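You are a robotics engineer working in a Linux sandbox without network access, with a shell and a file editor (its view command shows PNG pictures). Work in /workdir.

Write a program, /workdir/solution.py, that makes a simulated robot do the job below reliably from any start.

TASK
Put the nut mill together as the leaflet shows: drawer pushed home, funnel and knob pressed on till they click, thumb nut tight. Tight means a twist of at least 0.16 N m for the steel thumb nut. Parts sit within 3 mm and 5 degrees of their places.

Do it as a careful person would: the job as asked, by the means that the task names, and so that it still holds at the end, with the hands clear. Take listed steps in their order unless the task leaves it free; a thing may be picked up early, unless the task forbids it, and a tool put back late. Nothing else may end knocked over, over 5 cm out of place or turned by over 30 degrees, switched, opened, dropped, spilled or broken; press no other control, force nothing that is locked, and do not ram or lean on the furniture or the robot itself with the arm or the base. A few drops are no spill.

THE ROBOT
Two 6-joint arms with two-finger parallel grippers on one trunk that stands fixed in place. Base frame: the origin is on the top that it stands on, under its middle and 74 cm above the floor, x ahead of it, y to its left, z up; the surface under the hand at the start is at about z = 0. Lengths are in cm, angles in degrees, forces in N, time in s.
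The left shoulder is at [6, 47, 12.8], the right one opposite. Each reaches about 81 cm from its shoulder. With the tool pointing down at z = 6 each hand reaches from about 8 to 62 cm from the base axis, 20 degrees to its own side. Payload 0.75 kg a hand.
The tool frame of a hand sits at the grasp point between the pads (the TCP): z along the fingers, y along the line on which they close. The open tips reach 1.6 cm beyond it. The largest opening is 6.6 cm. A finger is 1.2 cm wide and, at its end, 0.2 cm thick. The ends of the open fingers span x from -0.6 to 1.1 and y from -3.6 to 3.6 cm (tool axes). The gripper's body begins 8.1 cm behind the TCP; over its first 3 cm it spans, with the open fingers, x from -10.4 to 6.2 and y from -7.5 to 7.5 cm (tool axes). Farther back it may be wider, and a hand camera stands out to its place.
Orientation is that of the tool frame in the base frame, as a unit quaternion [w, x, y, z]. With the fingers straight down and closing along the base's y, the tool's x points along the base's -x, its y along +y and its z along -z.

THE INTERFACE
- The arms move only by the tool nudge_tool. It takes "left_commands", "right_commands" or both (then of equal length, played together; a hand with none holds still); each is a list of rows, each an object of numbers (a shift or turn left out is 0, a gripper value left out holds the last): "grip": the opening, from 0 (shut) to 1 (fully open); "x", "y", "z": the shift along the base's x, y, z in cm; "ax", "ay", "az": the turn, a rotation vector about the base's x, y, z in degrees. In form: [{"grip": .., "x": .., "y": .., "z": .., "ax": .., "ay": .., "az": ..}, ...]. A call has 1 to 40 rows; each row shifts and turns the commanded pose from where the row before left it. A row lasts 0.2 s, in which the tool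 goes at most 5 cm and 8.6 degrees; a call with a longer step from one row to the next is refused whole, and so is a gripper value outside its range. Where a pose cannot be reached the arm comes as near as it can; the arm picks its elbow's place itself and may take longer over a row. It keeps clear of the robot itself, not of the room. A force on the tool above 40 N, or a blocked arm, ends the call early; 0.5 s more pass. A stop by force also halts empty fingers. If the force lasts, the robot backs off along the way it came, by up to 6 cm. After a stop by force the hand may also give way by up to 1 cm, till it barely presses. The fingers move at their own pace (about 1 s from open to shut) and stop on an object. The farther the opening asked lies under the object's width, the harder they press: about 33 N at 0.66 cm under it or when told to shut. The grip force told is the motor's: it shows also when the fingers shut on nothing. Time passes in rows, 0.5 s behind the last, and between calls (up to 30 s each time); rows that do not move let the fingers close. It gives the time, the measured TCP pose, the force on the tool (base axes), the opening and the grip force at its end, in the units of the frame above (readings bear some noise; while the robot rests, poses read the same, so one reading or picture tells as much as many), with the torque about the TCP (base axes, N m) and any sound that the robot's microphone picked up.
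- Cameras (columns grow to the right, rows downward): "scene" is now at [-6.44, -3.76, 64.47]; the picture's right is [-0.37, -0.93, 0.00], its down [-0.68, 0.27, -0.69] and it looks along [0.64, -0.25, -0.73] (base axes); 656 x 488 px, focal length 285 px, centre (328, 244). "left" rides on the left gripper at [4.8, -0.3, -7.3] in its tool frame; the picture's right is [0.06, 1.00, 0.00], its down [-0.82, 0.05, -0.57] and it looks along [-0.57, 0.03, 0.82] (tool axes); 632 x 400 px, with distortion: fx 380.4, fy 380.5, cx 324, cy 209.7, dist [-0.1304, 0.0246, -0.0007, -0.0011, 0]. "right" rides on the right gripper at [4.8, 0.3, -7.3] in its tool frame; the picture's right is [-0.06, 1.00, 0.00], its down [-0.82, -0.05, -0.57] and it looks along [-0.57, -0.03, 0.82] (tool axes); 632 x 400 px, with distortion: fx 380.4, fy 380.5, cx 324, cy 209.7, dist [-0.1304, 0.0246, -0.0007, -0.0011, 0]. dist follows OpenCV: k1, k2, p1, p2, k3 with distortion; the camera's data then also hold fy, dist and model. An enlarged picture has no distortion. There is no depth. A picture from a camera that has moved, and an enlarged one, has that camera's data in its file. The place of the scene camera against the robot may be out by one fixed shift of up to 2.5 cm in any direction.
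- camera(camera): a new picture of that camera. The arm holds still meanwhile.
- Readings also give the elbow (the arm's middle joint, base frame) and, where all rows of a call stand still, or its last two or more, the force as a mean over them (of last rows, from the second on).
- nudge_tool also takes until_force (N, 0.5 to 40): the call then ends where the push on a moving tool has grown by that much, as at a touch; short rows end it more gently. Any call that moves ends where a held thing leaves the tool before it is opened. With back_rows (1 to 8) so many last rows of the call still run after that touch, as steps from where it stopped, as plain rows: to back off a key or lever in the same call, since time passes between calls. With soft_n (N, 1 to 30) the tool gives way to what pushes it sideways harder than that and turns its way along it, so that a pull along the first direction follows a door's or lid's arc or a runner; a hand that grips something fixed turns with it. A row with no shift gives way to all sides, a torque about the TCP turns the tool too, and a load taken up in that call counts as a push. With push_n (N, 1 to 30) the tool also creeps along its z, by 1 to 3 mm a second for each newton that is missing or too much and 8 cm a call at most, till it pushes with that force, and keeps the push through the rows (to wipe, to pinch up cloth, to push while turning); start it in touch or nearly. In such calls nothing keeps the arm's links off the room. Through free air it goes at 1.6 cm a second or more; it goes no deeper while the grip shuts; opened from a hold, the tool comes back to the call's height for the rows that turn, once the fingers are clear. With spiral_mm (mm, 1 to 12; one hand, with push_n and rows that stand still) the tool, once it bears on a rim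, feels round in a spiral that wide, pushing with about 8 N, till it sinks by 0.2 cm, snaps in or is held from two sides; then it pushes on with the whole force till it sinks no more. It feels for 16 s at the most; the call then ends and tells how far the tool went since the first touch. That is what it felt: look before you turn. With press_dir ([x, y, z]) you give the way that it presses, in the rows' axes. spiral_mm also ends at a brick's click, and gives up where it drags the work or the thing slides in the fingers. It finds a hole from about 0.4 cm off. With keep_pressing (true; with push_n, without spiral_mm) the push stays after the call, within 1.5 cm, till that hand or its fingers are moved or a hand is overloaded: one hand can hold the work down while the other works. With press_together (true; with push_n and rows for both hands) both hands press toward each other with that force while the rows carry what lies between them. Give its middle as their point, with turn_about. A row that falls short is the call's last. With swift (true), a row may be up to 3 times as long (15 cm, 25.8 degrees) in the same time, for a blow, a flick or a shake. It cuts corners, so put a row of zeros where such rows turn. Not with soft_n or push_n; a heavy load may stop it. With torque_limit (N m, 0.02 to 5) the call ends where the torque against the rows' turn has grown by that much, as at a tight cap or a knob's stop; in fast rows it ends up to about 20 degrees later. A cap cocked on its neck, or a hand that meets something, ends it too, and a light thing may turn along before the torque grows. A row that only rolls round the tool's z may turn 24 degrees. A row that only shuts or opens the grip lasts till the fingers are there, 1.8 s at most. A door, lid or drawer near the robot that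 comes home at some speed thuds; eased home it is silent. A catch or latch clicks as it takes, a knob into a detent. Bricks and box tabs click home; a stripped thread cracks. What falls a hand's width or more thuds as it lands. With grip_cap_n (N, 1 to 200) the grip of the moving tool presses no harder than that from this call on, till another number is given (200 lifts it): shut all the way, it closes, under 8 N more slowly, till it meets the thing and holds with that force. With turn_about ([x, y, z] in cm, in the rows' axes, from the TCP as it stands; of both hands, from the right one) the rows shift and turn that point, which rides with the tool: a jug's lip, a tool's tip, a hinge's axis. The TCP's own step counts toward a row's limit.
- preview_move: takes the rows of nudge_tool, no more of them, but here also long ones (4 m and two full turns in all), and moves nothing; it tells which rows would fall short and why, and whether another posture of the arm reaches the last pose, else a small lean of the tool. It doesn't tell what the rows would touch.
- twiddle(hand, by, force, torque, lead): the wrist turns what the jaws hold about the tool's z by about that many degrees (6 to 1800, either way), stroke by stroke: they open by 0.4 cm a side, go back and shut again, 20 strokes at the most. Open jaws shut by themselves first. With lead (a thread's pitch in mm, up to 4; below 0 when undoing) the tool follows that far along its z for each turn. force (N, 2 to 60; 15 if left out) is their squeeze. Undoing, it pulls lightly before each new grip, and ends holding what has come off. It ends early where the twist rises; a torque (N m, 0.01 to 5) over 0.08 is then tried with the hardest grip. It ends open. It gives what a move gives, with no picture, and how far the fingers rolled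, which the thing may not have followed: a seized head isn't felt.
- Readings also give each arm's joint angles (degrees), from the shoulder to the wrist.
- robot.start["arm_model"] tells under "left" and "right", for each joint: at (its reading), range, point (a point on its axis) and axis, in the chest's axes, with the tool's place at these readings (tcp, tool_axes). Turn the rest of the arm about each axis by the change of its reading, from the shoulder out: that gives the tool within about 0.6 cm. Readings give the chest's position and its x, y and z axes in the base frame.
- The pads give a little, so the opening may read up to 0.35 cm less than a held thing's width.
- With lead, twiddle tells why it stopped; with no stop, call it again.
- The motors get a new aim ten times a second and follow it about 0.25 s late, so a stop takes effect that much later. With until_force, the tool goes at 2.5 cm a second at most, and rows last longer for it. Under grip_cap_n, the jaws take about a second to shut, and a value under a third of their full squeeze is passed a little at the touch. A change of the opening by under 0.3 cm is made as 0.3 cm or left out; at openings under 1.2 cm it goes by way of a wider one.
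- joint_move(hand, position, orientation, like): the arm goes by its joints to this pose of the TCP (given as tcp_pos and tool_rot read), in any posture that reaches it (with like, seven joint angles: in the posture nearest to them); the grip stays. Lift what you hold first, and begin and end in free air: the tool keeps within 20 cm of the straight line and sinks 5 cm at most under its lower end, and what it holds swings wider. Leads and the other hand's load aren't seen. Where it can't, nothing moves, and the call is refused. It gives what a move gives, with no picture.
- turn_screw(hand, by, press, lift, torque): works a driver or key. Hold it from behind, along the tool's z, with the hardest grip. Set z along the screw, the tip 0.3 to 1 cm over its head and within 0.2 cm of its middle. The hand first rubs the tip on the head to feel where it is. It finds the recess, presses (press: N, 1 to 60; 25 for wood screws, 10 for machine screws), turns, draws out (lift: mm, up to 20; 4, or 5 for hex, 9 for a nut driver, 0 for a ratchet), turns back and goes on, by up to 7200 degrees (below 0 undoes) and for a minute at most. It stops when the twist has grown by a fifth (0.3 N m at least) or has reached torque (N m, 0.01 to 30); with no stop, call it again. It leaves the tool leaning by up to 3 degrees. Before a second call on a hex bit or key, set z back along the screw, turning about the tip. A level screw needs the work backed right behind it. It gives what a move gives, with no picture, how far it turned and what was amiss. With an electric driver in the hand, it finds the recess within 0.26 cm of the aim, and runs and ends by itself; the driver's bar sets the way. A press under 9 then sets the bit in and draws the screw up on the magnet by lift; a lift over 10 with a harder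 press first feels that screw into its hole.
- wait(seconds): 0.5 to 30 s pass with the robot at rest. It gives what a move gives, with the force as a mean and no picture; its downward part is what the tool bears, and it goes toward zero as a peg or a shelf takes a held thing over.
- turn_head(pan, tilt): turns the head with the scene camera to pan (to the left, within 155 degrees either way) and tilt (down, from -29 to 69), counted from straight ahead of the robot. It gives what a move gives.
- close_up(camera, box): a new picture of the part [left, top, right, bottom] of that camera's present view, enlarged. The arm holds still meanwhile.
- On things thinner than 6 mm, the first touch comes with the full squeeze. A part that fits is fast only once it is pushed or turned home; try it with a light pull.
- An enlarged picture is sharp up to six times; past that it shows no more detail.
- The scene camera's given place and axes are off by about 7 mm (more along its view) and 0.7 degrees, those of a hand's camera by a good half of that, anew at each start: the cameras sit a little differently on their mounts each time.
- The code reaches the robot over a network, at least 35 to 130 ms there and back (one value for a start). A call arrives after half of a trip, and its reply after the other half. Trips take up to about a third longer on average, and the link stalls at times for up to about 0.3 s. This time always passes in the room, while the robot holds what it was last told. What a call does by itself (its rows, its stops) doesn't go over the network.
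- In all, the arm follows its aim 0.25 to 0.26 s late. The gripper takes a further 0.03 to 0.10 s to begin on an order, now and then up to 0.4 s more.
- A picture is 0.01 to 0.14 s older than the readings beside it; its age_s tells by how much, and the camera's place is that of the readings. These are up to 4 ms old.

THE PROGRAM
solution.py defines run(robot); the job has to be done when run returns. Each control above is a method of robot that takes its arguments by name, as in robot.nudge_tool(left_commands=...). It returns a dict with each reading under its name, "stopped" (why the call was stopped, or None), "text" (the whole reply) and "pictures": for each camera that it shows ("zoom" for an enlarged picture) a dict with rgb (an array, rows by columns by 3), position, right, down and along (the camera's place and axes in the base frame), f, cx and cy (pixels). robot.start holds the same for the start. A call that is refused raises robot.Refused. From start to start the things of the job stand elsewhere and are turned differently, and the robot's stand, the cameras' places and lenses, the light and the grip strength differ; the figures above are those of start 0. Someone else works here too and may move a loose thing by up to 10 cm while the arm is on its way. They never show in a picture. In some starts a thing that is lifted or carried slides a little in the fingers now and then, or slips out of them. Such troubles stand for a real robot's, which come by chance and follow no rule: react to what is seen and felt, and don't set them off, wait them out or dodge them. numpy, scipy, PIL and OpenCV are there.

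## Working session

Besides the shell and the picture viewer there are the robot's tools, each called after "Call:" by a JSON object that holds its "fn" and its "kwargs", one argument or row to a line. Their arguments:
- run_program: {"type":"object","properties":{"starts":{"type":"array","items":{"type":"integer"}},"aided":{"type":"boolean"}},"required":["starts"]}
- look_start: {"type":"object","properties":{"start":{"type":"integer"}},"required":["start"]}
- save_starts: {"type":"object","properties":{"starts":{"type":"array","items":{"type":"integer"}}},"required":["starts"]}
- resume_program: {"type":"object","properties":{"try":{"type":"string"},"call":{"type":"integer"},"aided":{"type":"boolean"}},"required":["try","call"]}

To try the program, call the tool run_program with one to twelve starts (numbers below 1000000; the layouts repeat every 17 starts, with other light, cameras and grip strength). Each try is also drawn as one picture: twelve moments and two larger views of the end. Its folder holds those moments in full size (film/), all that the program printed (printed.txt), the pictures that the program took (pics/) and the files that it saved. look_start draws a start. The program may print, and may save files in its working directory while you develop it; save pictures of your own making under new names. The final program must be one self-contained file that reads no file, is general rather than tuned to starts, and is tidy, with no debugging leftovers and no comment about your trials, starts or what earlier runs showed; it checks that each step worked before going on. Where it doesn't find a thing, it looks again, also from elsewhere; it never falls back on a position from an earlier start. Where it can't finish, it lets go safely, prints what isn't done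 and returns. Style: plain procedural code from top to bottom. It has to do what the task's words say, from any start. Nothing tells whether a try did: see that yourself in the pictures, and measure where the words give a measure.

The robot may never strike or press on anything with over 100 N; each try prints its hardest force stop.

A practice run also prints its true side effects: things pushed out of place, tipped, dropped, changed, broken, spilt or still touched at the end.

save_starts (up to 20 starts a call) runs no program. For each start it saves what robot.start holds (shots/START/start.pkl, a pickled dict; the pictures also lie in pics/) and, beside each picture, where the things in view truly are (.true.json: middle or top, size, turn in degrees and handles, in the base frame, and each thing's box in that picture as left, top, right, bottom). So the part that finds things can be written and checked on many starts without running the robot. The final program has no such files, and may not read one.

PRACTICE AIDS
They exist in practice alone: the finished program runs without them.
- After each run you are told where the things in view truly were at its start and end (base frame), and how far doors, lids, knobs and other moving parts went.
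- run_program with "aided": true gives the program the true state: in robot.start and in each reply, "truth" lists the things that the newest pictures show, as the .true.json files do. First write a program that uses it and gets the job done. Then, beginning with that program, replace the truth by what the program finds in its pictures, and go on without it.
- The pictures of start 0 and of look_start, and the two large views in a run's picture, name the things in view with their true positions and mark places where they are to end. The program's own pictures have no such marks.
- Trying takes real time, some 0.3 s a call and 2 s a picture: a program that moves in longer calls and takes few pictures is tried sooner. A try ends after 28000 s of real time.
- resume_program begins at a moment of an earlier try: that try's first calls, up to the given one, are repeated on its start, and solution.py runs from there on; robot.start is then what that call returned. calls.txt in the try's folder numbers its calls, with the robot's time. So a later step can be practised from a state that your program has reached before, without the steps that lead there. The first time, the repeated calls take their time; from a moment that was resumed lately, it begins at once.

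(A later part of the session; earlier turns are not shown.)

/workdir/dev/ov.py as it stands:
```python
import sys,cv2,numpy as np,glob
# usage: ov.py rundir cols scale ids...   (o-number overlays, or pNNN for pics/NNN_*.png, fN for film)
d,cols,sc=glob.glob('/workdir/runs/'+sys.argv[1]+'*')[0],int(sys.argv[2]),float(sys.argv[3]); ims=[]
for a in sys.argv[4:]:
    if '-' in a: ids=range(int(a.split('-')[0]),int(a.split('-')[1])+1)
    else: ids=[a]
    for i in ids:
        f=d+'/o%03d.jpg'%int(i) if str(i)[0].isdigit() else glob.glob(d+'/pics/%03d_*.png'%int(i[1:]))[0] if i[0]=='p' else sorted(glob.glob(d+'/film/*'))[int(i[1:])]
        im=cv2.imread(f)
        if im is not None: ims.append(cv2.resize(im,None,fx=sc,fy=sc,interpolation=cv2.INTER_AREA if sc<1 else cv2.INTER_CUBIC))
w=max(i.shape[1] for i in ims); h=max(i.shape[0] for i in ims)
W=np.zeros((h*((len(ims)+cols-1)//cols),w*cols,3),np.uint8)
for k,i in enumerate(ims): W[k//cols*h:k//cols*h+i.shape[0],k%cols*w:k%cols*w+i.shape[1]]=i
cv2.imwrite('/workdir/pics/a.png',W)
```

Call:
{"fn": "resume_program", "kwargs": {
  "try": "056_start206",
  "call": 372,
  "aided": true
}}

```text
start 206: the program ran to its end; ended at 610 s after 3 calls; force stops 0; side effects: mill cone is still touched; picture: runs/061_start206/film.png
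truly, at the start (base frame, cm): red mill body middle [32.1, -16.2, 9.2], turned -92.0 degrees; wooden mill drawer middle [15.1, 4.4, 2.3], turned 177.0 degrees; toothed ring middle [38.3, 11.2, 1.5], turned 21.0 degrees; brass bush middle [46.4, -11.0, 0.5], turned 135.0 degrees; grinding cone middle [46.0, 16.8, 4.3], turned 15.0 degrees; iron crank middle [21.3, -34.1, 1.1], turned 97.0 degrees; black washer middle [35.8, -0.2, 0.4], turned -89.0 degrees; cream feed funnel middle [42.8, -37.6, 3.2], turned -164.0 degrees; wooden crank knob middle [11.5, -15.2, 1.6], turned 119.0 degrees; steel thumb nut middle [33.7, -49.4, 0.8], turned -30.0 degrees; green hopper lid middle [29.5, 23.0, 1.6], turned 90.0 degrees; leaflet middle [61.4, -20.8, 13.3], turned -90.0 degrees; hopper middle [44.5, 33.0, 3.9], turned 90.0 degrees; green portion slide middle [29.5, 35.3, 1.6], turned 0.0 degrees; steel spout middle [38.7, 42.7, 2.0], turned 90.0 degrees
truly, at the end (base frame, cm): red mill body middle [32.1, -16.2, 9.2], turned -92.0 degrees; wooden mill drawer middle [34.1, -16.2, 3.7], turned -92.0 degrees; toothed ring middle [36.0, -16.4, 9.0], turned -93.0 degrees; brass bush middle [36.0, -16.3, 7.2], turned 157.0 degrees; grinding cone middle [35.9, -14.8, 18.1], turned -17.0 degrees; iron crank middle [21.3, -34.1, 1.1], turned 97.0 degrees; black washer middle [35.8, -0.2, 0.4], turned -89.0 degrees; cream feed funnel middle [42.8, -37.6, 3.2], turned -164.0 degrees; wooden crank knob middle [27.9, 2.8, 1.6], turned 89.0 degrees; steel thumb nut middle [33.7, -49.4, 0.8], turned -30.0 degrees; leaflet middle [61.4, -20.8, 13.3], turned -90.0 degrees; long sleeve middle [46.0, 46.5, 5.6], turned 90.0 degrees; steel spout middle [38.7, 42.7, 2.0], turned 90.0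 degrees; filler base middle [27.5, 55.5, 8.7], turned -90.0 degrees; green portion slide middle [29.5, 35.3, 1.6], turned 0.0 degrees; hopper middle [44.5, 33.0, 3.9], turned 90.0 degrees
left_tcp_pos [31.13, 47.0, 33.9]
left_tool_rot [0.024, -0.002, 1.0, -0.002]
left_gripper_width 3.21
left_wrist_force [1.3, -0.2, 0.4]
right_tcp_pos [35.61, -15.14, 22.67]
right_tool_rot [0.022, -0.587, 0.809, -0.012]
right_gripper_width 1.36
right_wrist_force [2.0, 8.7, 4.3]
left {'name': 'red mill body', 'centre': [32.1, -16.2, 9.2], 'size': [15.0, 21.8, 18.5], 'yaw': -92.0, 'tilt': 0, 'foot_top_z': [0.0, 18.5]}
left {'name': 'toothed ring', 'centre': [36.0, -16.4, 9.0], 'size': [6.5, 5.5, 3.0], 'yaw': -93.0, 'tilt': 0, 'foot_top_z': [7.5, 10.5]}
left {'name': 'grinding cone', 'centre': [35.9, -14.8, 18.1], 'size': [3.3, 3.1, 8.6], 'yaw': -17.0, 'tilt': 19, 'foot_top_z': [13.5, 22.7]}
left {'name': 'iron crank', 'centre': [21.3, -34.1, 1.1], 'size': [11.1, 3.0, 2.2], 'yaw': 97.0, 'tilt': 0, 'foot_top_z': [0.0, 2.2]}
left {'name': 'wooden crank knob', 'centre': [27.9, 2.8, 1.6], 'size': [2.7, 2.7, 3.2], 'yaw': 89.0, 'tilt': 0, 'foot_top_z': [0.0, 3.2]}
right {'name': 'red mill body', 'centre': [32.1, -16.2, 9.2], 'size': [15.0, 21.8, 18.5], 'yaw': -92.0, 'tilt': 0, 'foot_top_z': [0.0, 18.5]}
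right {'name': 'toothed ring', 'centre': [36.0, -16.4, 9.0], 'size': [6.5, 5.5, 3.0], 'yaw': -93.0, 'tilt': 0, 'foot_top_z': [7.5, 10.5]}
right {'name': 'grinding cone', 'centre': [35.9, -14.8, 18.1], 'size': [3.3, 3.1, 8.6], 'yaw': -17.0, 'tilt': 19, 'foot_top_z': [13.5, 22.7]}
right {'name': 'iron crank', 'centre': [21.3, -34.1, 1.1], 'size': [11.1, 3.0, 2.2], 'yaw': 97.0, 'tilt': 0, 'foot_top_z': [0.0, 2.2]}
right {'name': 'wooden crank knob', 'centre': [27.9, 2.8, 1.6], 'size': [2.7, 2.7, 3.2], 'yaw': 89.0, 'tilt': 0, 'foot_top_z': [0.0, 3.2]}
```

```bash
cd /workdir; cp final_a.py solution.py; md5sum solution.py; ls runs | tail -2; ls runs/060*/pics runs/061*/pics; grep -n "^def advance" -A48 src/*.py | cut -d- -f3- | head -90
```

```text
2c04926256a50c74e360155d56ba0b09  solution.py
060_start206
061_start206
runs/060_start206/pics:
408_left.json
408_left.png
409_right.json
409_right.png
410_zoom.json
410_zoom.png

runs/061_start206/pics:
416_left.json
416_left.png
417_right.json
417_right.png
418_zoom.json
418_zoom.png
src/e_arm.py:195:def advance(arm, goal, way, step, loose=0.0, ease=0.6):
    """Step along `way` to a pose, within `loose` of the line; False where something holds the tool back.

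    The joints are soft, so how far the tool falls behind is a measure of its push: some 15 N a centimetre.
    Of that push the share `ease` is taken off again at a stop.
    """
    behind = 0.0
    for _ in range(80):
        now = tool(arm)
        left = (goal - now)[:3, 3] @ way
        if left < 0.08:
            return True
        on_line, stride = shift(*-left * way) @ goal, min(step, left + 0.05)
        share = max(0.0, 1 - loose / (pose_gap(now, on_line) + 1e-6))
        glide(arm, shift(*stride * way) @ between(now, on_line, share), 0.5)
        behind = max(0.0, behind + stride - (tool(arm) - now)[:3, 3] @ way)
        push = -force(arm) @ way
        if behind + 0.05 * push > 0.85 and (push > 8 or behind > 1.4):
            break
    glide(arm, shift(*-ease * behind * way) @ tool(arm))
    return False


# ---------------------------------------------------------------- keeping clear of things

FOREARM_HULL = np.array([[(-3.5, 3.5, -4, 4, 0), (-3.5, 3.5, -4, 4, FOREARM)]], float)


def obstacles(job, without=None):
    clouds = [moved(pose, POINTS[name]) for name, pose in job.place.items() if name != without]
    return np.vstack(clouds + [moved(job.mill, MILL_POINTS), job.clutter])


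def hull_distance(hulls, points):
    """The least distance from the points to the hulls; below zero if one lies inside."""
    if not len(points):
        return np.inf
    back, front = hulls[:, :1], hulls[:, 1:]
    share = np.clip((points[:, 2] - back[..., 4]) / (front[..., 4] - back[..., 4]), 0, 1)
    x0, x1, y0, y1 = np.moveaxis(back[..., :4] + share[..., None] * (front - back)[..., :4], -1, 0)
    x, y, z = points.T
    gaps = np.stack([np.maximum(x0 - x, x - x1), np.maximum(y0 - y, y - y1),
                     np.maximum(back[..., 4] - z, z - front[..., 4])])
    return np.min(np.linalg.norm(np.maximum(gaps, 0), axis=0) + np.minimum(gaps.max(0), 0))


def loaded_hulls(arm):
    """The hand's hulls as it is now, with boxes round the pieces of what it holds."""
    hulls = list(hand_hulls(opening(arm), arm.job.margin))
```

```bash
cd /workdir; cat dev/mk.sh; echo ----; cat dev/hooks.py 2>/dev/null | head -150 || ls dev; ls dev src; grep -h "peck" runs/05[2347]_*/printed.txt | head -20
```

```text
#!/bin/bash
cd /workdir; cat src/*.py > solution.py; for f in "$@"; do cat dev/$f.py >> solution.py; done; python3 -m py_compile solution.py && wc -l solution.py
----
def wrap_fn(name,after=None,before=None):
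    f=globals()[name]
    def g(*a,**k):
        if before: before(*a,**k)
        r=f(*a,**k)
        if after: after(r,*a,**k)
        return r
    globals()[name]=g
def f2(v): return ' '.join('%.2f'%x for x in np.ravel(v))
def rel(name):
    t=DBG.truth.get(name)
    if t is None: return None
    m=truth_pose(DBG.truth['mill']); return f2(numbers(inverse(upright(SEATS[name],SEATS[name][2,3]))@inverse(m)@truth_pose(t))[[0,1,2,5]]),t['tilt']
def _near(f,view,name,pose,radius,yaws=None,sink=0):
    if radius!=1.5: return
    if f.pose is None: return log('fit_near',name,'none')
    log('fit_near',name,round(f.support,2),f.count,f2(numbers(inverse(pose)@f.pose)[[0,1,2,5]]),'o',overlay(view,[(SHAPES[name],f.pose)],name)); save_view(view,name=name,pose=pose,kind='near')
wrap_fn('fit_near',_near)
def _grip0(arm): DBG.grip=arm.grip
def _grip(f,arm):
    v=DBG.views[-1]; P=PADS
    log('grip',arm.held,'w',opening(arm),round(f.support,2),f.count,f2(numbers(inverse(P)@inverse(v.tool)@f.pose@inverse(DBG.grip)@P)),'o',overlay(v,[(SHAPES[arm.held],f.pose)],'grip '+arm.held)); save_view(v,name=arm.held,grip=DBG.grip,kind='grip',w=opening(arm))
wrap_fn('measure_grip',_grip,_grip0)
def _glide(r,arm,goal,*a,**k):
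    if DBG.verbose: log('  g',f2(moved(tool(arm),(0,0,TIP))-moved(goal,(0,0,TIP))),'z %.2f'%moved(tool(arm),(0,0,TIP))[2],'F',' '.join('%.0f'%x for x in force(arm)),'w',opening(arm))
def _adv(r,arm,goal,way,step,**k): log(' advance',r,DBG.calls-DBG.a0,f2((tool(arm)-goal)[:3,3]),'F',f2(force(arm)),'part z %.2f'%(tool(arm)@arm.grip)[2,3] if arm.held else '')
def _adv0(*a,**k): DBG.a0=DBG.calls
wrap_fn('advance',_adv,_adv0)
def _fm0(job,view,h): DBG.m0=job.mill
def _fm(ok,job,view,h):
    b=view.blockers; view.blockers=b+things_in_sight(job)[1:]; f=fit_shape([view],mill_shape(job),job.mill,[.01,.01,.01,0,0,.01],(3,))
    log('mill',view.camera,ok,round(f.support,2),f.count,f2(numbers(inverse(DBG.m0)@job.mill)[[0,1,5]]),'o',overlay(view,[(mill_shape(job),job.mill)],'mill')); view.blockers=b
    if not ok: save_view(view,name='mill',pose=job.mill,kind='mill',place=dict(job.place),fitted=list(job.fitted))
wrap_fn('follow_mill',_fm,_fm0)
DBG.verbose=False
wrap_fn('glide',_glide)
def _s0(*a,**k): DBG.s0=DBG.calls
def _settle(r,arm,goal,point=(0,0,TIP),**k): log(' settle',r,DBG.calls-DBG.s0,f2(moved(tool(arm),point)-moved(goal,point)))
wrap_fn('settle',_settle,_s0)
def _v(x):
    def f(*a,**k): DBG.verbose=x
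    return f
for n in ('lead_on','press_on','lead_drawer_in'): wrap_fn(n,_v(False),_v(True))
wrap_fn('take',None,lambda arm,name,g:log('take',arm.hand,name,'cost',g.cost,np.round(angles_for(arm,arm.job.place[name]@g.pose))))
wrap_fn('plan_relay',lambda r,job,name:log('relay',name,r[0].hand,f2(r[2][:2,3]),round(heading(r[2])),'margin',job.margin) if r else log('NOWAY relay',name,job.margin))
def _rw(r,arm,angle,step,**k):
    if step!=22: log(' roll',r,round(angles_now(arm)[5]),arm.job.reply['right_moment'][2],f2(moved(inverse(arm.job.mill),tool(arm)[:3,3])),'F',f2(force(arm)),opening(arm))
wrap_fn('roll_wrist',_rw)
wrap_fn('peck',lambda r,arm,line:log('peck',arm.held,r,'%.2f'%height_over(arm,line)))
def _rc(f,job,view,about,slack):
    log('crank',view.camera,round(f.support,2),f.count,f2(numbers(inverse(job.mill@SEATS['crank'])@f.pose)),'o',overlay(view,[(SHAPES['crank'],f.pose)],'crank'))
wrap_fn('refit_crank',_rc)
def _lm(r,job,name,least):
    v=DBG.views[-1]; p=job.place.get(name,job.mill@SEATS[name]); f=fit_shape([v],SHAPES[name],p,[.01,.01,.01,0,0,.01],(3,)); save_view(v,name=name,pose=p,kind='seat',mill=job.mill,place=dict(job.place))
    log('SEAT',name,r if r is None else round(r,2),'sup',round(f.support,2),f2(numbers(inverse(job.mill@SEATS[name])@p)),'true',rel(name),'o',overlay(v,[(SHAPES[name],p)],name))
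wrap_fn('look_at_mill',_lm)
DBG.t0=_time.time()
def _m0(job,name): dump_job(job,name); log('=====',name,'t',job.reply['time'],round(_time.time()-DBG.t0))
wrap_fn('install',None,_m0)
wrap_fn('calibrate_arm',lambda r,arm,count:log('cal',arm.hand,len(arm.sightings),f2(arm.unknowns)))
_assemble=assemble
def assemble(job):
    if not RESUME: return _assemble(job)
    global get_ready,install
    old=load_job(job.robot); vars(job).update(vars(old)); job.left.job=job.right.job=job; job.reply={**job.reply,**job.robot.start}
    get_ready=lambda job:None; m=install
    install=lambda job,name: None if name in job.fitted else m(job,name)
    _assemble(job)
_make_arm=make_arm
def make_arm(job,hand): return None if RESUME else _make_arm(job,hand)

def _sp(f,job,view,name,patch):
    DBG.sp.append('%s %.2f'%(name,f.support)); 
    if view.id not in DBG.saved: DBG.saved.add(view.id); save_view(view,name='',kind='spot',patch=patch,place=dict(job.place),mill=job.mill)
    if f.support>.5: DBG.sp[-1]+='@%d(%.0f,%.0f)'%(view.id,*f.pose[:2,3])
DBG.sp=[]; DBG.saved=set()
wrap_fn('spot_part',_sp)
def _sps0(job,view,look): DBG.sp=[]; DBG.before=set(job.place); DBG.c0=_time.process_time(); save_view(view,name='',kind='wide',place=dict(job.place),mill=job.mill)
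def _sps(r,job,view,look):
    log('spot',view.camera,view.id,'cpu %.0f'%(_time.process_time()-DBG.c0),[s for s in DBG.sp if '@' in s],'missing',missing_parts(job),'o',overlay(view,[(SHAPES[n],p) for n,p in job.place.items()],'spot'))
    if 'mill' in DBG.truth:
        fix=job.mill@inverse(truth_pose(DBG.truth['mill']))
        for n in set(job.place)-DBG.before:
            if n in DBG.truth:
                e=numbers(inverse(fix@truth_pose(DBG.truth[n]))@job.place[n]); e[5]=wrap(e[5],PERIOD[n] or 1e-3)
                if np.hypot(*e[:2])>.6 or abs(e[5])>4: log('OFF',n,f2(e))
wrap_fn('spot_parts',_sps,_sps0)
def _mc(r,job):
    v=job.overview; im=v.rgb[...,::-1].astype(np.uint8).copy()
    for p,u in zip(job.clutter,pixels(v,job.clutter)): cv2.circle(im,tuple(np.round(u).astype(int).tolist()),1,(0,int(max(0,255-p[2]*12)),255),-1)
    DBG.n+=1; cv2.imwrite('o%03d.jpg'%DBG.n,im); log('clutter',len(job.clutter),'o',DBG.n); save_view(v,name='',kind='over',place=dict(job.place),mill=job.mill)
wrap_fn('map_clutter',_mc)
def _cp(r,arm,goal):
    if r is None: log('NOWAY',arm.hand,f2(angles_now(arm)),'->',f2(goal)); dump_job(arm.job,'noway')
wrap_fn('clear_path',_cp)
def _som0(job,view): DBG.before=set(job.place); DBG.c0=_time.process_time(); save_view(view,name='',kind='onmill',place=dict(job.place),mill=job.mill)
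def _som(r,job,view): log('ONMILL',view.id,'cpu %.0f'%(_time.process_time()-DBG.c0),{n:(f2(moved(inverse(job.mill),job.place[n][:3,3])),round(lean(job.place[n]))) for n in set(job.place)-DBG.before},'o',overlay(view,[(SHAPES[n],job.place[n]) for n in set(job.place)-DBG.before],'onmill'))
wrap_fn('spot_on_mill',_som,_som0)
def _tb(name):
    f=globals()[name]
    def g(*a,**k):
        try: return f(*a,**k)
        except Trouble: raise
        except Exception:
            import traceback; log('Error',traceback.format_exc()[-900:]); raise
    globals()[name]=g
for n in ('install','take_stock','get_ready','put_down'): _tb(n)
wrap_fn('outlines',lambda r,job,view,tone,name:DBG.sp.append('@sweep %s %s'%(name,[(round(p[0,3]),round(p[1,3])) for p in r])))
dev:
base.py
cal.pkl
cal0.py
calls.py
debug.py
e1.py
e10.py
e11.py
e12.py
e13.py
e14.py
e15.py
e2.py
e20.py
e3.py
e4.py
e5.py
e6.py
e7.py
e8.py
e9.py
elb.py
endt.py
fb.py
fb2.py
fb3.py
fe.py
ff.py
ff2.py
fp.py
hooks.py
jobs.py
kin.py
lay.py
lg.sh
load.py
mc.py
mk.sh
ml.py
mont.py
ov.py
parts.py
peek.py
plan2.py
plan_test.py
plot.py
poses.pkl
pts.py
res.sh
sag.pkl
slips.py
sm.sh
sm2.sh
sub.py
sv.py
t1.py
t10.py
t11.py
t12.py
t13.py
t14.py
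t15.py
t16.py
t17.py
t18.py
t19.py
t2.py
t20.py
t21.py
t22.py
t23.py
t24.py
t25.py
t26.py
t27.py
t28.py
t29.py
t3.py
t30.py
t31.py
t32.py
t33.py
t34.py
t35.py
t36.py
t37.py
t4.py
t5.py
t6.py
t7.py
t8.py
t9.py
views.py
vis.py

src:
a_head.py
b_solid.py
c_view.py
d_parts.py
e_arm.py
f_look.py
g_find.py
h_hold.py
i_fit.py
j_main.py
```

```bash
cd /workdir; cat src/j_main.py; cat src/d_parts.py | sed -n 1,75p
```

```text
# ---------------------------------------------------------------- the job

NEARLY_HOME = {'drawer': 9.5, 'funnel': 0.9, 'nut': 1.1, 'knob': 0.8}


def rise(arm):
    """Get a hand out of whatever it was doing, and back to its side."""
    job = arm.job
    if arm.held is not None and short_of_seat(job, arm.held, tool(arm) @ arm.grip) is not None:
        let_go(arm, 4.0)
    elif arm.held is None and pose_gap(tool(arm), pose_at(arm, REST)) > 2:
        if job.reply[arm.hand + '_grip_force'] > 2:
            set_opening(arm, opening(arm) + 1.2)
        back_off(arm, np.clip(24 - tool(arm)[2, 3], 0, 5))
    path, low = [angles_now(arm)], tool(arm)[2, 3]
    for height in (min(low + 4, 29), min(low + 8, 29), 29):
        path += joint_line(arm, path[-1], raised(arm, path[-1], height), 1.5)
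    play_rows(arm, path)
    stand_back(arm)


def get_ready(job):
    """Find the mill and the things around it, and calibrate both arms and the scene camera on the mill."""
    for arm in (job.left, job.right):
        rise(arm)
    job.place = {}
    find_mill(job)
    survey(job, parts=False)
    calibrate_arm(job.right, 9)
    stand_back(job.right)
    align_scene_camera(job)
    survey(job)
    try:
        calibrate_arm(job.left, 6)
    except Trouble as trouble:
        print(f'Going on with one hand: {trouble}.')
        job.left.sightings = []
    search(job, list(SEATS))


def in_drawers_way(job, name):
    x, y, z = moved(inverse(job.mill) @ job.place[name], POINTS[name]).T
    return np.any((z > 1.1) & (-23 - z / 2 < x) & (x < -5) & (np.abs(y) < 6.5 + z / 4))


def shut_in_later(job, name):
    """Whether a part lies near the mill, where those that go on before it will keep the right hand from it."""
    now, order = job.place, list(SEATS)
    if np.linalg.norm((now[name] - job.mill)[:2, 3]) > 20:
        return False
    job.place = now | {other: job.mill @ SEATS[other] for other in order[:order.index(name)]}
    barred = fitting_grasp(job, name, now[name]) is None
    job.place = now
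    return barred


def clear_the_way(job, name):
    """Move the loose parts that this one would run into, and those that the growing mill would shut in."""
    for other in SEATS:
        if other != name and other not in job.fitted:
            if name == 'funnel' and other not in job.place:
                search(job, [other])
            if other in job.place and name == 'drawer' and in_drawers_way(job, other):
                if not relay(job, other):
                    raise Trouble(f'the {other} lies in the way of the drawer')
            elif other in job.place and shut_in_later(job, other):
                relay(job, other)


def make_room(job, name):
    """Move the nearest loose part that may keep the hands from this one; False if there is none to move."""
    tree = KDTree(moved(job.place[name], POINTS[name]))
    gaps = {other: tree.query(moved(pose, POINTS[other]))[0].min() - POINTS[other][:, 2].max()
            for other, pose in job.place.items() if other != name and other not in job.fitted}
    return any(relay(job, other) for other in sorted(gaps, key=gaps.get) if gaps[other] < 3)


def fetch(job, name):
    """Get a part into the right hand, in a hold in which it can be fitted."""
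    if name not in job.place and not search(job, [name]):
        job.mirages.clear()
        raise Trouble(f'the {name} cannot be found')
    clear_the_way(job, name)
    for _ in range(5):
        grasp = fitting_grasp(job, name, job.place[name])
        if grasp is not None:
            take(job.right, name, grasp)
            job.right.fitting = True
            return
        if not relay(job, name) and not make_room(job, name):
            job.mirages[name].append(job.place.pop(name)[:2, 3])
            break
    raise Trouble(f'the {name} is out of reach')


def finish(job, name, short):
    """Push, press or screw home a part that is on the mill; how far short of its place it then is."""
    arm = job.right
    if name == 'drawer':
        push_drawer(arm, short)
    elif name == 'nut':
        tighten_nut(arm)
    elif name in ('funnel', 'knob') and not job.clicks:
        for stride in (0.3, 0.8, 1.3):
            press_on(arm, name, stride)
            if job.clicks:
                break
        else:
            job.doubts.append(f'the {name} was not heard to click')
    elif name != 'knob':
        return short
    if name == 'knob':
        look_at_mill(job, name, 0.4)
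        point_crank(job)
    return look_at_mill(job, name, 0.4)


def install(job, name):
    """Bring a part to its place from wherever it is."""
    arm = job.right
    for hand in (job.left, arm):
        if hand.held is not None and not hand.fitting:
            put_down(hand)
    short = short_of_seat(job, name) if name in job.place else None
    if short is None or short > NEARLY_HOME.get(name, 0.3):
        if arm.held is None:
            fetch(job, name)
        put_on(arm)
        short = look_at_mill(job, name, 0.4)
    if short is not None and short <= NEARLY_HOME.get(name, 0.3):
        short = finish(job, name, short)
    if short is None or abs(short) > 0.3:
        raise Trouble(f'the {name} is not in its place')
    job.fitted.append(name)


def take_stock(job, name):
    """After a mishap, get the hands clear and see where everything is."""
    job.upset = True
    for arm in (job.right, job.left):
        rise(arm)
        if arm.held is not None:
            measure_grip(arm)
    refind_mill(job)
    if job.right.held != name and look_at_mill(job, name, 0.78 if name == 'knob' else 0.65) is None:
        if name in job.place and short_of_seat(job, name) is not None:
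            del job.place[name]
    survey(job)


def assemble(job):
    for _ in range(3):
        try:
            get_ready(job)
            break
        except MISHAPS as trouble:
            print(f'Looking again: {trouble}.')
    else:
        raise Trouble('the robot could not get its bearings')
    for name in SEATS:
        upset = False
        for _ in range(10):
            try:
                if upset:
                    take_stock(job, name)
                install(job, name)
                break
            except MISHAPS as trouble:
                print(f'Trying again: {trouble}.')
                upset = not isinstance(trouble, Surprise)
        else:
            raise Trouble(f'the {name} could not be put in its place')


def leave_off(job):
    """Put down whatever is still held and take both hands away."""
    for arm in (job.right, job.left):
        try:
            rise(arm)
            if arm.held is not None:
                put_down(arm)
                stand_back(arm)
        except MISHAPS as trouble:
            print(f'The {arm.hand} hand is not clear: {trouble}.')


def run(robot):
    job = SimpleNamespace(robot=robot, reply=robot.start, mill=shift(200), scene_fix=np.eye(4), overview=None,
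                          place={}, fitted=[], clutter=ROBOT_POINTS, specks=ROBOT_POINTS, mirages=defaultdict(list),
                          margin=MARGINS[0], clicks=0, upset=False, doubts=[], dice=np.random.default_rng(0))
    job.left, job.right = make_arm(job, 'left'), make_arm(job, 'right')
    try:
        assemble(job)
    except Trouble as trouble:
        job.doubts.append(f'{trouble}; not fitted: ' + ', '.join(name for name in SEATS if name not in job.fitted))
        leave_off(job)
    print('Not done: ' + '; '.join(job.doubts) + '.' if job.doubts else 'The nut mill is assembled.')


# ---------------------------------------------------------------- the mill and its parts
# The mill's frame lies on the table under the shaft, with x toward the mill's back.

SHAFT_TOP = 18.5
SHAFT = [lathe([(0, 7.47), (0.4, 7.47), (0.4, 18.28), (0.29, SHAFT_TOP), (0, SHAFT_TOP)], step=0.06)]
COLLAR = [lathe([(3.295, 7.47), (3.295, 9.43), (2.91, 9.43), (2.91, 7.47)], step=0.1, slot=0.7, crease=0.3)]
MILL = [block((-14.8, 6.98), (-7.5, 7.5), (0, 1.36), rounding=0.27),
        block((-5.81, 5.81), (-6.01, 6.01), (6.02, 7.47), rounding=0.18,
              pocket=((-2, 2), (-2, 2), (6.3, 7.47)), inner=0),
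        block((-5.45, 5.49), (4.64, 5.59), (1.36, 6.02), rounding=0.1),
        block((-5.45, 5.49), (-5.59, -4.64), (1.36, 6.02), rounding=0.1),
        block((4.7, 5.49), (-4.64, 4.64), (1.36, 6.02), outline=0)] + COLLAR + SHAFT
MILL_POINTS = surface_points(MILL)
FOOT_FACE = [block((-14.4, 6.6), (-7.1, 7.1), (1.3, 1.36))]
LEDGES = np.array([[(-10.2, 0, 1.36), (4.8, 7.5, 0)], [(0, 0, 7.47), (5.8, 6.0, 0)]])  # middle and half size

SHAPES = {
    'drawer': [block((-0.73, 0), (-5.4, 5.4), (0, 4.5), step=0.15, rounding=0.15, crease=0.3),
               block((0, 10.11), (-4.48, 4.48), (0, 4.32), step=0.15, rounding=0.1, crease=0.3,
                     pocket=((0.575, 9.6), (-3.97, 3.97), (0.5, 4.32))),
               lathe([(0, 0.73), (0.52, 0.73), (0.52, 1.85), (0.97, 1.85), (0.97, 2.74), (0.87, 2.84), (0, 2.84)],
                     step=0.08, place=shift(z=2.5) @ turn(y=-90))],
    'bush': [lathe([(0.457, 0), (0.755, 0), (0.805, 0.05), (0.805, 0.95), (0.755, 1), (0.457, 1)], step=0.04)],
    'ring': [lathe([(1.89, 0), (2.82, 0), (2.82, 3), (2.44, 3)], step=0.08),
             block((2.7, 3.26), (-0.42, 0.42), (0.38, 2.01), step=0.08, crease=1),
             block((-3.26, -2.7), (-0.42, 0.42), (0.38, 2.01), step=0.08, crease=1)],
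    'cone': [lathe([(0, 0), (1.73, 0), (1.11, 2.83), (1.11, 7.24), (0, 7.24)], step=0.08, sides=0.5),
             block((-0.69, 0.69), (-0.69, 0.69), (7.24, 8.66), step=0.06, rounding=0.06, crease=0.5),
             circle(0.47, 8.66), circle(0.47, 0)],
    'funnel': [lathe([(3.5, 0), (3.82, 0), (3.82, 3.4), (5.82, 6.43), (5.55, 6.43), (3.45, 3.35),
                      (2.37, 3.35), (2.37, 3.1), (3.5, 3.1)], step=0.12)],
    'crank': [block((-1.48, 1.48), (-1.48, 1.48), (0, 1.39), step=0.08, rounding=0.06, crease=0.5,
                    pocket=((-0.77, 0.77), (-0.77, 0.77), (0, 1.39))),
              block((1.48, 9.6), (-0.88, 0.88), (0.2, 0.99), step=0.1, rounding=0.08, crease=0.3),
              lathe([(0, 0.99), (0.38, 0.99), (0.38, 2.09), (0.28, 2.24), (0, 2.24)], step=0.05, place=shift(8.53))],
    'washer': [lathe([(0.453, 0), (1.25, 0), (1.3, 0.05), (1.3, 0.75), (1.25, 0.8), (0.453, 0.8)], step=0.04)],
    'nut': [lathe([(0.433, 0), (0.88, 0), (0.88, 0.5), (1.475, 0.5), (1.475, 1.6), (0.433, 1.6)], step=0.04)],
    'knob': [lathe([(0, 0), (0.88, 0), (0.88, 0.85), (1.25, 1.5), (1.35, 2.13), (1.25, 2.73), (0.85, 3.1), (0, 3.1)],
                   step=0.05, crease=0)]}
POINTS = {name: surface_points(shape) for name, shape in SHAPES.items()}

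# Per part, in the leaflet's order: its place on the mill and the turn after which it looks the same
# (0 if it is round). Then three heights above its place: where it clears the shaft or pin, where
# it enters its close fit, and below which it is surely in that fit.
PIN = shift(8.53, 0, 0.99)
DROOP = shift(1.1) @ turn(y=4) @ shift(-1.1)
SEATS = {'drawer': shift(-5.53, 0, 1.36), 'bush': shift(z=6.7), 'ring': standing(0, 0, 90, 7.47),
         'cone': shift(z=7.7), 'funnel': shift(z=7.47), 'crank': standing(0, 0, -90, 14.94),
         'washer': shift(z=16.36), 'nut': shift(z=17.2), 'knob': standing(0, 0, -90, 14.94) @ DROOP @ PIN}
PERIOD = {'drawer': 360, 'bush': 0, 'ring': 180, 'cone': 90, 'funnel': 0, 'crank': 360,
          'washer': 0, 'nut': 0, 'knob': 0}
ENTRY = {name: SHAFT_TOP - seat[2, 3] for name, seat in SEATS.items()} | {'drawer': 0.0, 'knob': 1.25}
GATE = ENTRY | {'ring': 1.96, 'funnel': 1.96, 'crank': 1.42}
ENTERED = {'bush': 10.5, 'ring': 0.6, 'cone': 8.0, 'funnel': 0.9, 'crank': 0.6, 'washer': 1.3, 'nut': 1.05, 'knob': 0.6}

# The attitudes in which a part lies still once it has tipped over, and a roll from which it falls back on its base.
UPRIGHT, UPSIDE_DOWN = leaning(0), leaning(180)
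TIPPED = {'drawer': [leaning(90, 5.2), leaning(-90, 5.2)], 'bush': [leaning(90)],
          'ring': [leaning(90) @ turn(z=45), UPSIDE_DOWN], 'cone': [leaning(95) @ turn(z=45)],
          'funnel': [leaning(72.7)], 'crank': [leaning(90, 4.2), leaning(-90, 4.2), leaning(180, -4.9)],
          'washer': [leaning(90)], 'nut': [leaning(90), UPSIDE_DOWN], 'knob': [leaning(76), leaning(126), UPSIDE_DOWN]}
SELF_RIGHTING = {'drawer': 45, 'bush': 25, 'ring': 15, 'cone': 0, 'funnel': 0, 'crank': 50,
                 'washer': 30, 'nut': 20, 'knob': 6}
FALLS_ON_ITS_SIDE, ON_END = leaning(100), leaning(0, 73)


def is_tipped(pose):
    return lean(pose) > 55


def is_upside_down(pose):
    return bool(lean(pose) > 135)
```

```bash
cd /workdir; ls runs/054_* -d | head -2; ls runs/054_start*/ | head -8 | tr '\n' ' '; f=$(ls runs/054_*/log.txt | head -1); echo $f; grep -h "^ *[0-9]* *peck\|peck " runs/05[2347]_*/log.txt | awk '{print $(NF-2), $(NF-1), $NF}' | grep True | sort -k1,1 -k3,3n | awk '{a[$1]=a[$1]" "$3} END{for(k in a) print k":"a[k]}'; echo; grep -h "peck " runs/05[2347]_*/log.txt | awk '{print $(NF-2), $(NF-1)}' | sort | uniq -c
```

```text
runs/054_start107
runs/054_start108
runs/054_start107/: calls.pkl calls.txt film film.png job_bush_150.txt job_cone_265.txt job_crank_414.txt runs/054_start107/log.txt
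funnel: 0.03 0.05 0.09 0.10 0.10 0.10 0.11 0.11 0.12 0.12 0.12 0.13 0.13 0.14 0.15 0.15 0.16 0.16 0.16 0.16 0.16 0.16 0.17 0.17 0.17 0.17 0.17 0.18 0.19 0.19 0.19 0.20 0.20 0.21 0.21 0.22 0.22 0.25 0.48
washer: -0.02 -0.01 -0.01 -0.01 -0.00 0.01 0.01 0.01 0.02 0.02 0.02 0.02 0.02 0.03 0.03 0.03 0.03 0.03 0.03 0.03 0.04 0.04 0.05 0.05 0.05 0.05 0.06 0.06 0.06 0.06 0.06 0.07 0.07 0.07 0.07 0.07 0.08 0.08 0.11
nut: 0.77 0.78 0.78 0.79 0.80 0.80 0.80 0.80 0.81 0.81 0.81 0.81 0.82 0.82 0.82 0.82 0.82 0.82 0.82 0.82 0.83 0.83 0.83 0.83 0.83 0.83 0.83 0.83 0.84 0.84 0.84 0.84 0.85 0.85 0.85 0.86 0.86 0.88 0.91
ring: -0.05 -0.03 -0.02 -0.01 -0.01 -0.01 -0.00 -0.00 0.01 0.01 0.02 0.02 0.02 0.03 0.03 0.03 0.04 0.04 0.04 0.04 0.04 0.04 0.04 0.05 0.06 0.06 0.06 0.06 0.08 0.08 0.14 0.14 0.17 0.20 0.28 0.28 0.28 0.35 0.46
bush: 2.44 2.45 2.45 2.46 2.47 2.47 2.47 2.49 2.49 2.49 2.50 2.50 2.50 2.51 2.51 2.52 2.53 2.54 2.54 2.54 2.55 2.55 2.55 2.55 2.57 2.57 2.58 2.58 2.59 2.59 2.62 2.64 2.64 2.64 2.66 2.66 2.66 2.67 2.76
knob: -0.03 -0.03 0.00 0.01 0.01 0.02 0.02 0.03 0.03 0.03 0.03 0.04 0.04 0.04 0.04 0.04 0.04 0.05 0.05 0.05 0.05 0.05 0.06 0.06 0.06 0.06 0.06 0.06 0.07 0.07 0.07 0.07 0.07 0.07 0.07 0.07 0.08 0.08 0.08 0.35
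crank: -0.01 0.00 0.01 0.01 0.01 0.01 0.02 0.02 0.02 0.02 0.03 0.03 0.04 0.04 0.05 0.05 0.05 0.05 0.06 0.07 0.07 0.07 0.07 0.08 0.08 0.08 0.09 0.10 0.11 0.11 0.11 0.11 0.12 0.12 0.12 0.12 0.14 0.14 0.14
cone: -0.03 -0.02 -0.02 0.00 0.00 0.00 0.01 0.01 0.01 0.01 0.02 0.02 0.02 0.02 0.02 0.02 0.03 0.03 0.03 0.03 0.03 0.04 0.04 0.04 0.05 0.05 0.05 0.05 0.06 0.06 0.07 0.07 0.08 0.08 0.10 0.10 0.11 0.13 0.13

     39 bush True
     39 cone True
      9 crank False
     39 crank True
     39 funnel True
     40 knob True
      7 nut False
     39 nut True
     39 ring True
     39 washer True
```

```bash
cd /workdir; awk '/===== knob/{p=1} p' runs/057_start206/log.txt | grep -v "^ *[0-9]* *g " | cut -c1-200 | head -60; echo; grep -h " crank right\|^[0-9 ]*crank right" runs/05[2347]_*/log.txt | awk '{print $4"/"$5}' | tr '\n' ' '; echo; grep -h "SEAT knob" runs/05[234]_*/log.txt | cut -c1-170 | head -12
```

```text
[575] ===== knob t 963.3 807
[575] take right knob cost 0.0 [67. 47. 54. -2. 77. -6.]
[578] fit_near knob 0.91 176 0.01 -0.62 0.08 0.00 o 69
[584]  settle True 4 0.04 0.01 0.02
[587]  advance True 3 -0.09 -0.21 -0.29 F -2.60 -6.20 1.40 
[588]  settle True 1 0.02 0.08 -0.12
[591] grip knob w 2.52 0.97 144 -0.07 0.02 -0.16 -0.24 -23.07 0.02 o 70
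[593] grip knob w 2.52 0.86 155 0.00 -0.00 -0.03 -0.12 -2.26 -0.01 o 71
[594] crank right 1.0 6 0.02 -0.32 -0.04 0.29 4.44 0.63 o 72
[595]   g -0.11 -0.05 0.34 z 19.29 F 2 0 3 w 2.52
[596]   g 0.08 0.02 -0.07 z 18.73 F -0 -2 2 w 2.52
[596]  advance True 1 0.08 0.02 -0.12 F -0.30 -1.80 1.60 part z 17.55
[597]   g 0.02 -0.04 0.15 z 18.63 F 2 1 4 w 2.52
[598]   g 0.02 -0.00 -0.33 z 18.06 F 5 4 3 w 2.52
[598]  advance True 2 0.01 -0.03 0.06 F 5.30 3.50 3.20 part z 16.88
[598]  settle True 0 0.01 -0.04 0.11
[599]   g -0.01 -0.09 -0.17 z 17.69 F 0 -0 3 w 2.52
[600]   g -0.02 -0.03 -0.21 z 17.28 F 1 -1 4 w 2.52
[601]   g -0.02 -0.10 -0.12 z 16.96 F 2 0 7 w 2.52
[601]  advance True 3 -0.02 -0.13 -0.14 F 1.90 0.20 6.80 part z 15.78
[602]   g -0.04 -0.07 0.09 z 16.81 F 6 3 14 w 2.52
[603]   g -0.09 -0.16 0.12 z 16.68 F 5 0 16 w 2.51
[604]   g -0.01 0.01 -0.09 z 16.73 F 3 0 5 w 2.51
[604]  advance False 3 -0.13 -0.28 0.32 F 3.30 0.10 5.10 part z 15.55
[604] peck knob True 0.35
[605] MOVED knob [35.0, -25.5, 17.0] [27.9, -29.3, 1.7] tilt 4
[605] nudge_tool TEXT None ['heard: thud']
[606] MOVED knob [27.9, -29.3, 1.7] [30.2, -28.5, 1.2] tilt 74
[608] mill scene True 0.9 677 -0.00 -0.00 0.00 o 73
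[608] crank scene 0.58 254 0.01 -0.31 -0.04 0.52 4.28 6.56 o 74
[608] SEAT knob 1.28 sup 0.53 -0.05 0.80 1.12 0.29 0.31 26.57 true ('3.78 -5.37 -16.31 -147.00', 74) o 75
[608] PRINT Trying again: the knob is not in its place.
[611] mill scene True 0.91 681 0.00 -0.00 0.00 o 76
[612] mill scene True 0.9 681 -0.00 0.00 -0.00 o 77
[612] crank scene 0.56 283 -0.00 -0.29 -0.03 0.53 4.16 6.29 o 78
[612] SEAT knob None sup 0.53 -0.05 0.80 1.12 0.29 0.31 26.57 true ('3.78 -5.37 -16.31 -147.00', 74) o 79
[616] spot scene 614 cpu 3 ['knob 0.95@616(28,-30)'] missing [] o 80
[616] OFF knob -0.82 1.35 1.75 73.94 20.95 -0.00
[616] clutter 2936 o 81
[616] ===== knob t 1017.9 862
[616] relay knob right 10.61 -9.80 128 margin 0.6
[616] take right knob cost 6.0 [ 60.  -2. 145. -59.  34. -41.]
[619] fit_near knob 0.92 228 -0.09 0.02 0.07 0.27 o 82
[622]  settle True 1 -0.02 -0.01 -0.05
[624]  advance True 2 0.10 0.04 -0.02 F -2.70 -2.00 2.10 
[624]  settle True 0 -0.01 0.05 0.15
[627] grip knob w 3.07 0.89 224 0.04 0.03 0.04 -0.18 0.03 -0.13 o 83
[629] grip knob w 3.07 0.85 224 -0.00 0.00 0.01 -0.07 0.00 0.02 o 84
[633]  advance True 4 -0.00 0.05 -0.15 F -0.40 1.50 3.70 part z 1.71
[636]  advance True 3 -0.09 0.09 0.04 F -0.50 -3.60 7.30 part z 0.89
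[637] MOVED knob [12.9, -9.0, 1.3] [12.2, -8.1, 1.3] tilt 76
[638] relay knob right 12.11 -9.19 -120 margin 0.6
[638] take right knob cost 0.25000000000003375 [71. 33. 89. 17. 82. 35.]
[641] fit_near knob 0.89 245 0.71 -0.47 0.05 2.87 o 85
[645]  settle True 2 0.04 -0.12 -0.10
[647]  advance True 2 -0.11 0.07 -0.02 F 2.10 6.00 0.30 
[653]  settle True 6 0.05 -0.06 -0.04
[656] grip knob w 2.55 0.79 234 0.02 0.02 -0.06 -0.12 -2.12 0.04 o 86
[658] grip knob w 2.51 0.81 219 -0.02 -0.00 0.02 -0.17 0.04 0.04 o 87
[661]  advance True 3 -0.02 -0.07 0.06 F 1.60 0.70 4.00 part z 1.16

0.9/329 right/9.00 0.87/294 0.9/266 right/21.00 0.88/303 0.87/279 0.86/333 0.87/366 right/18.00 0.87/317 0.87/275 0.83/189 right/23.03 right/6.00 0.85/279 0.87/286 0.87/223 right/9.00 0.8/291 0.74/154 right/21.00 0.72/155 0.89/261 0.86/316 0.89/324 0.89/329 0.85/375 0.86/351 0.9/350 right/35.03 0.85/345 right/18.00 0.9/356 0.91/318 0.83/220 right/27.52 0.85/341 0.92/347 0.87/280 0.87/348 0.85/298 0.91/331 right/35.03 0.88/344 0.88/322 right/9.00 0.87/265 0.89/361 0.72/173 1.0/6 0.93/276 
[767] SEAT knob 0.09 sup 0.92 0.07 -0.34 -0.06 -0.61 0.48 36.21 true ('0.02 -0.40 -0.11 -20.00', 4) o 95
[784] SEAT knob 0.01 sup 0.94 0.05 -0.45 -0.13 -1.06 0.28 36.01 true ('0.02 -0.50 -0.21 -21.00', 4) o 98
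[799] SEAT knob 0.03 sup 0.98 0.04 0.06 -0.10 -1.22 0.65 39.33 true ('0.02 0.00 -0.21 -17.00', 4) o 102
[649] SEAT knob 0.12 sup 0.93 0.10 -0.33 -0.02 -0.19 0.47 116.42 true ('0.02 -0.35 -0.11 -105.00', 4) o 84
[663] SEAT knob 0.04 sup 0.94 0.04 -0.25 -0.10 -0.37 0.48 117.56 true ('0.03 -0.15 -0.21 -105.00', 4) o 87
[683] SEAT knob 0.05 sup 0.96 0.05 0.10 -0.09 -0.24 0.61 119.92 true ('0.04 0.15 -0.21 -102.00', 4) o 91
[598] SEAT knob None sup 0.37 0.00 0.00 0.00 0.00 0.00 0.00 true ('14.12 -0.21 -16.21 -49.00', 126) o 73
[609] SEAT knob None sup 0.36 0.00 0.00 0.00 0.00 0.00 0.00 true ('14.12 -0.21 -16.21 -49.00', 126) o 80
[772] SEAT knob 0.07 sup 0.92 0.07 -0.40 -0.03 -0.02 -0.31 -103.86 true ('0.10 -0.49 -0.11 90.00', 4) o 109
[788] SEAT knob -0.05 sup 0.96 0.01 -0.66 -0.15 -0.46 -0.75 -104.84 true ('0.11 -0.59 -0.21 89.00', 4) o 112
[803] SEAT knob -0.03 sup 0.98 -0.01 0.04 -0.14 -0.72 -0.81 -99.80 true ('0.06 0.11 -0.21 93.00', 4) o 116
[714] SEAT knob 0.07 sup 0.95 0.04 -0.72 -0.07 -0.22 -0.23 114.42 true ('0.02 -0.80 -0.11 26.00', 4) o 85
```

```bash
cd /workdir; python3 dev/ov.py 057_start206 2 0.9 69 70 71 72; grep -h "grip " runs/05[2347]_*/log.txt | awk '{p=$12<0?-$12:$12; r=$11<0?-$11:$11; if (p>7||r>4) print $0}' | cut -c1-110 | head -70
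```

```text
[697] grip knob w 2.54 0.8 221 0.03 -0.00 0.32 2.45 50.56 6.33 o 98
[349] grip cone w 1.99 0.77 220 -0.18 0.01 0.27 -4.63 0.12 -1.99 o 48
[352] grip cone w 1.99 0.96 217 0.15 -0.00 0.16 -11.15 -1.06 -5.58 o 49
[80] grip knob w 2.49 0.98 138 -0.01 -0.00 -0.19 0.49 -16.53 -0.02 o 7
[591] grip knob w 2.52 0.97 144 -0.07 0.02 -0.16 -0.24 -23.07 0.02 o 70
```

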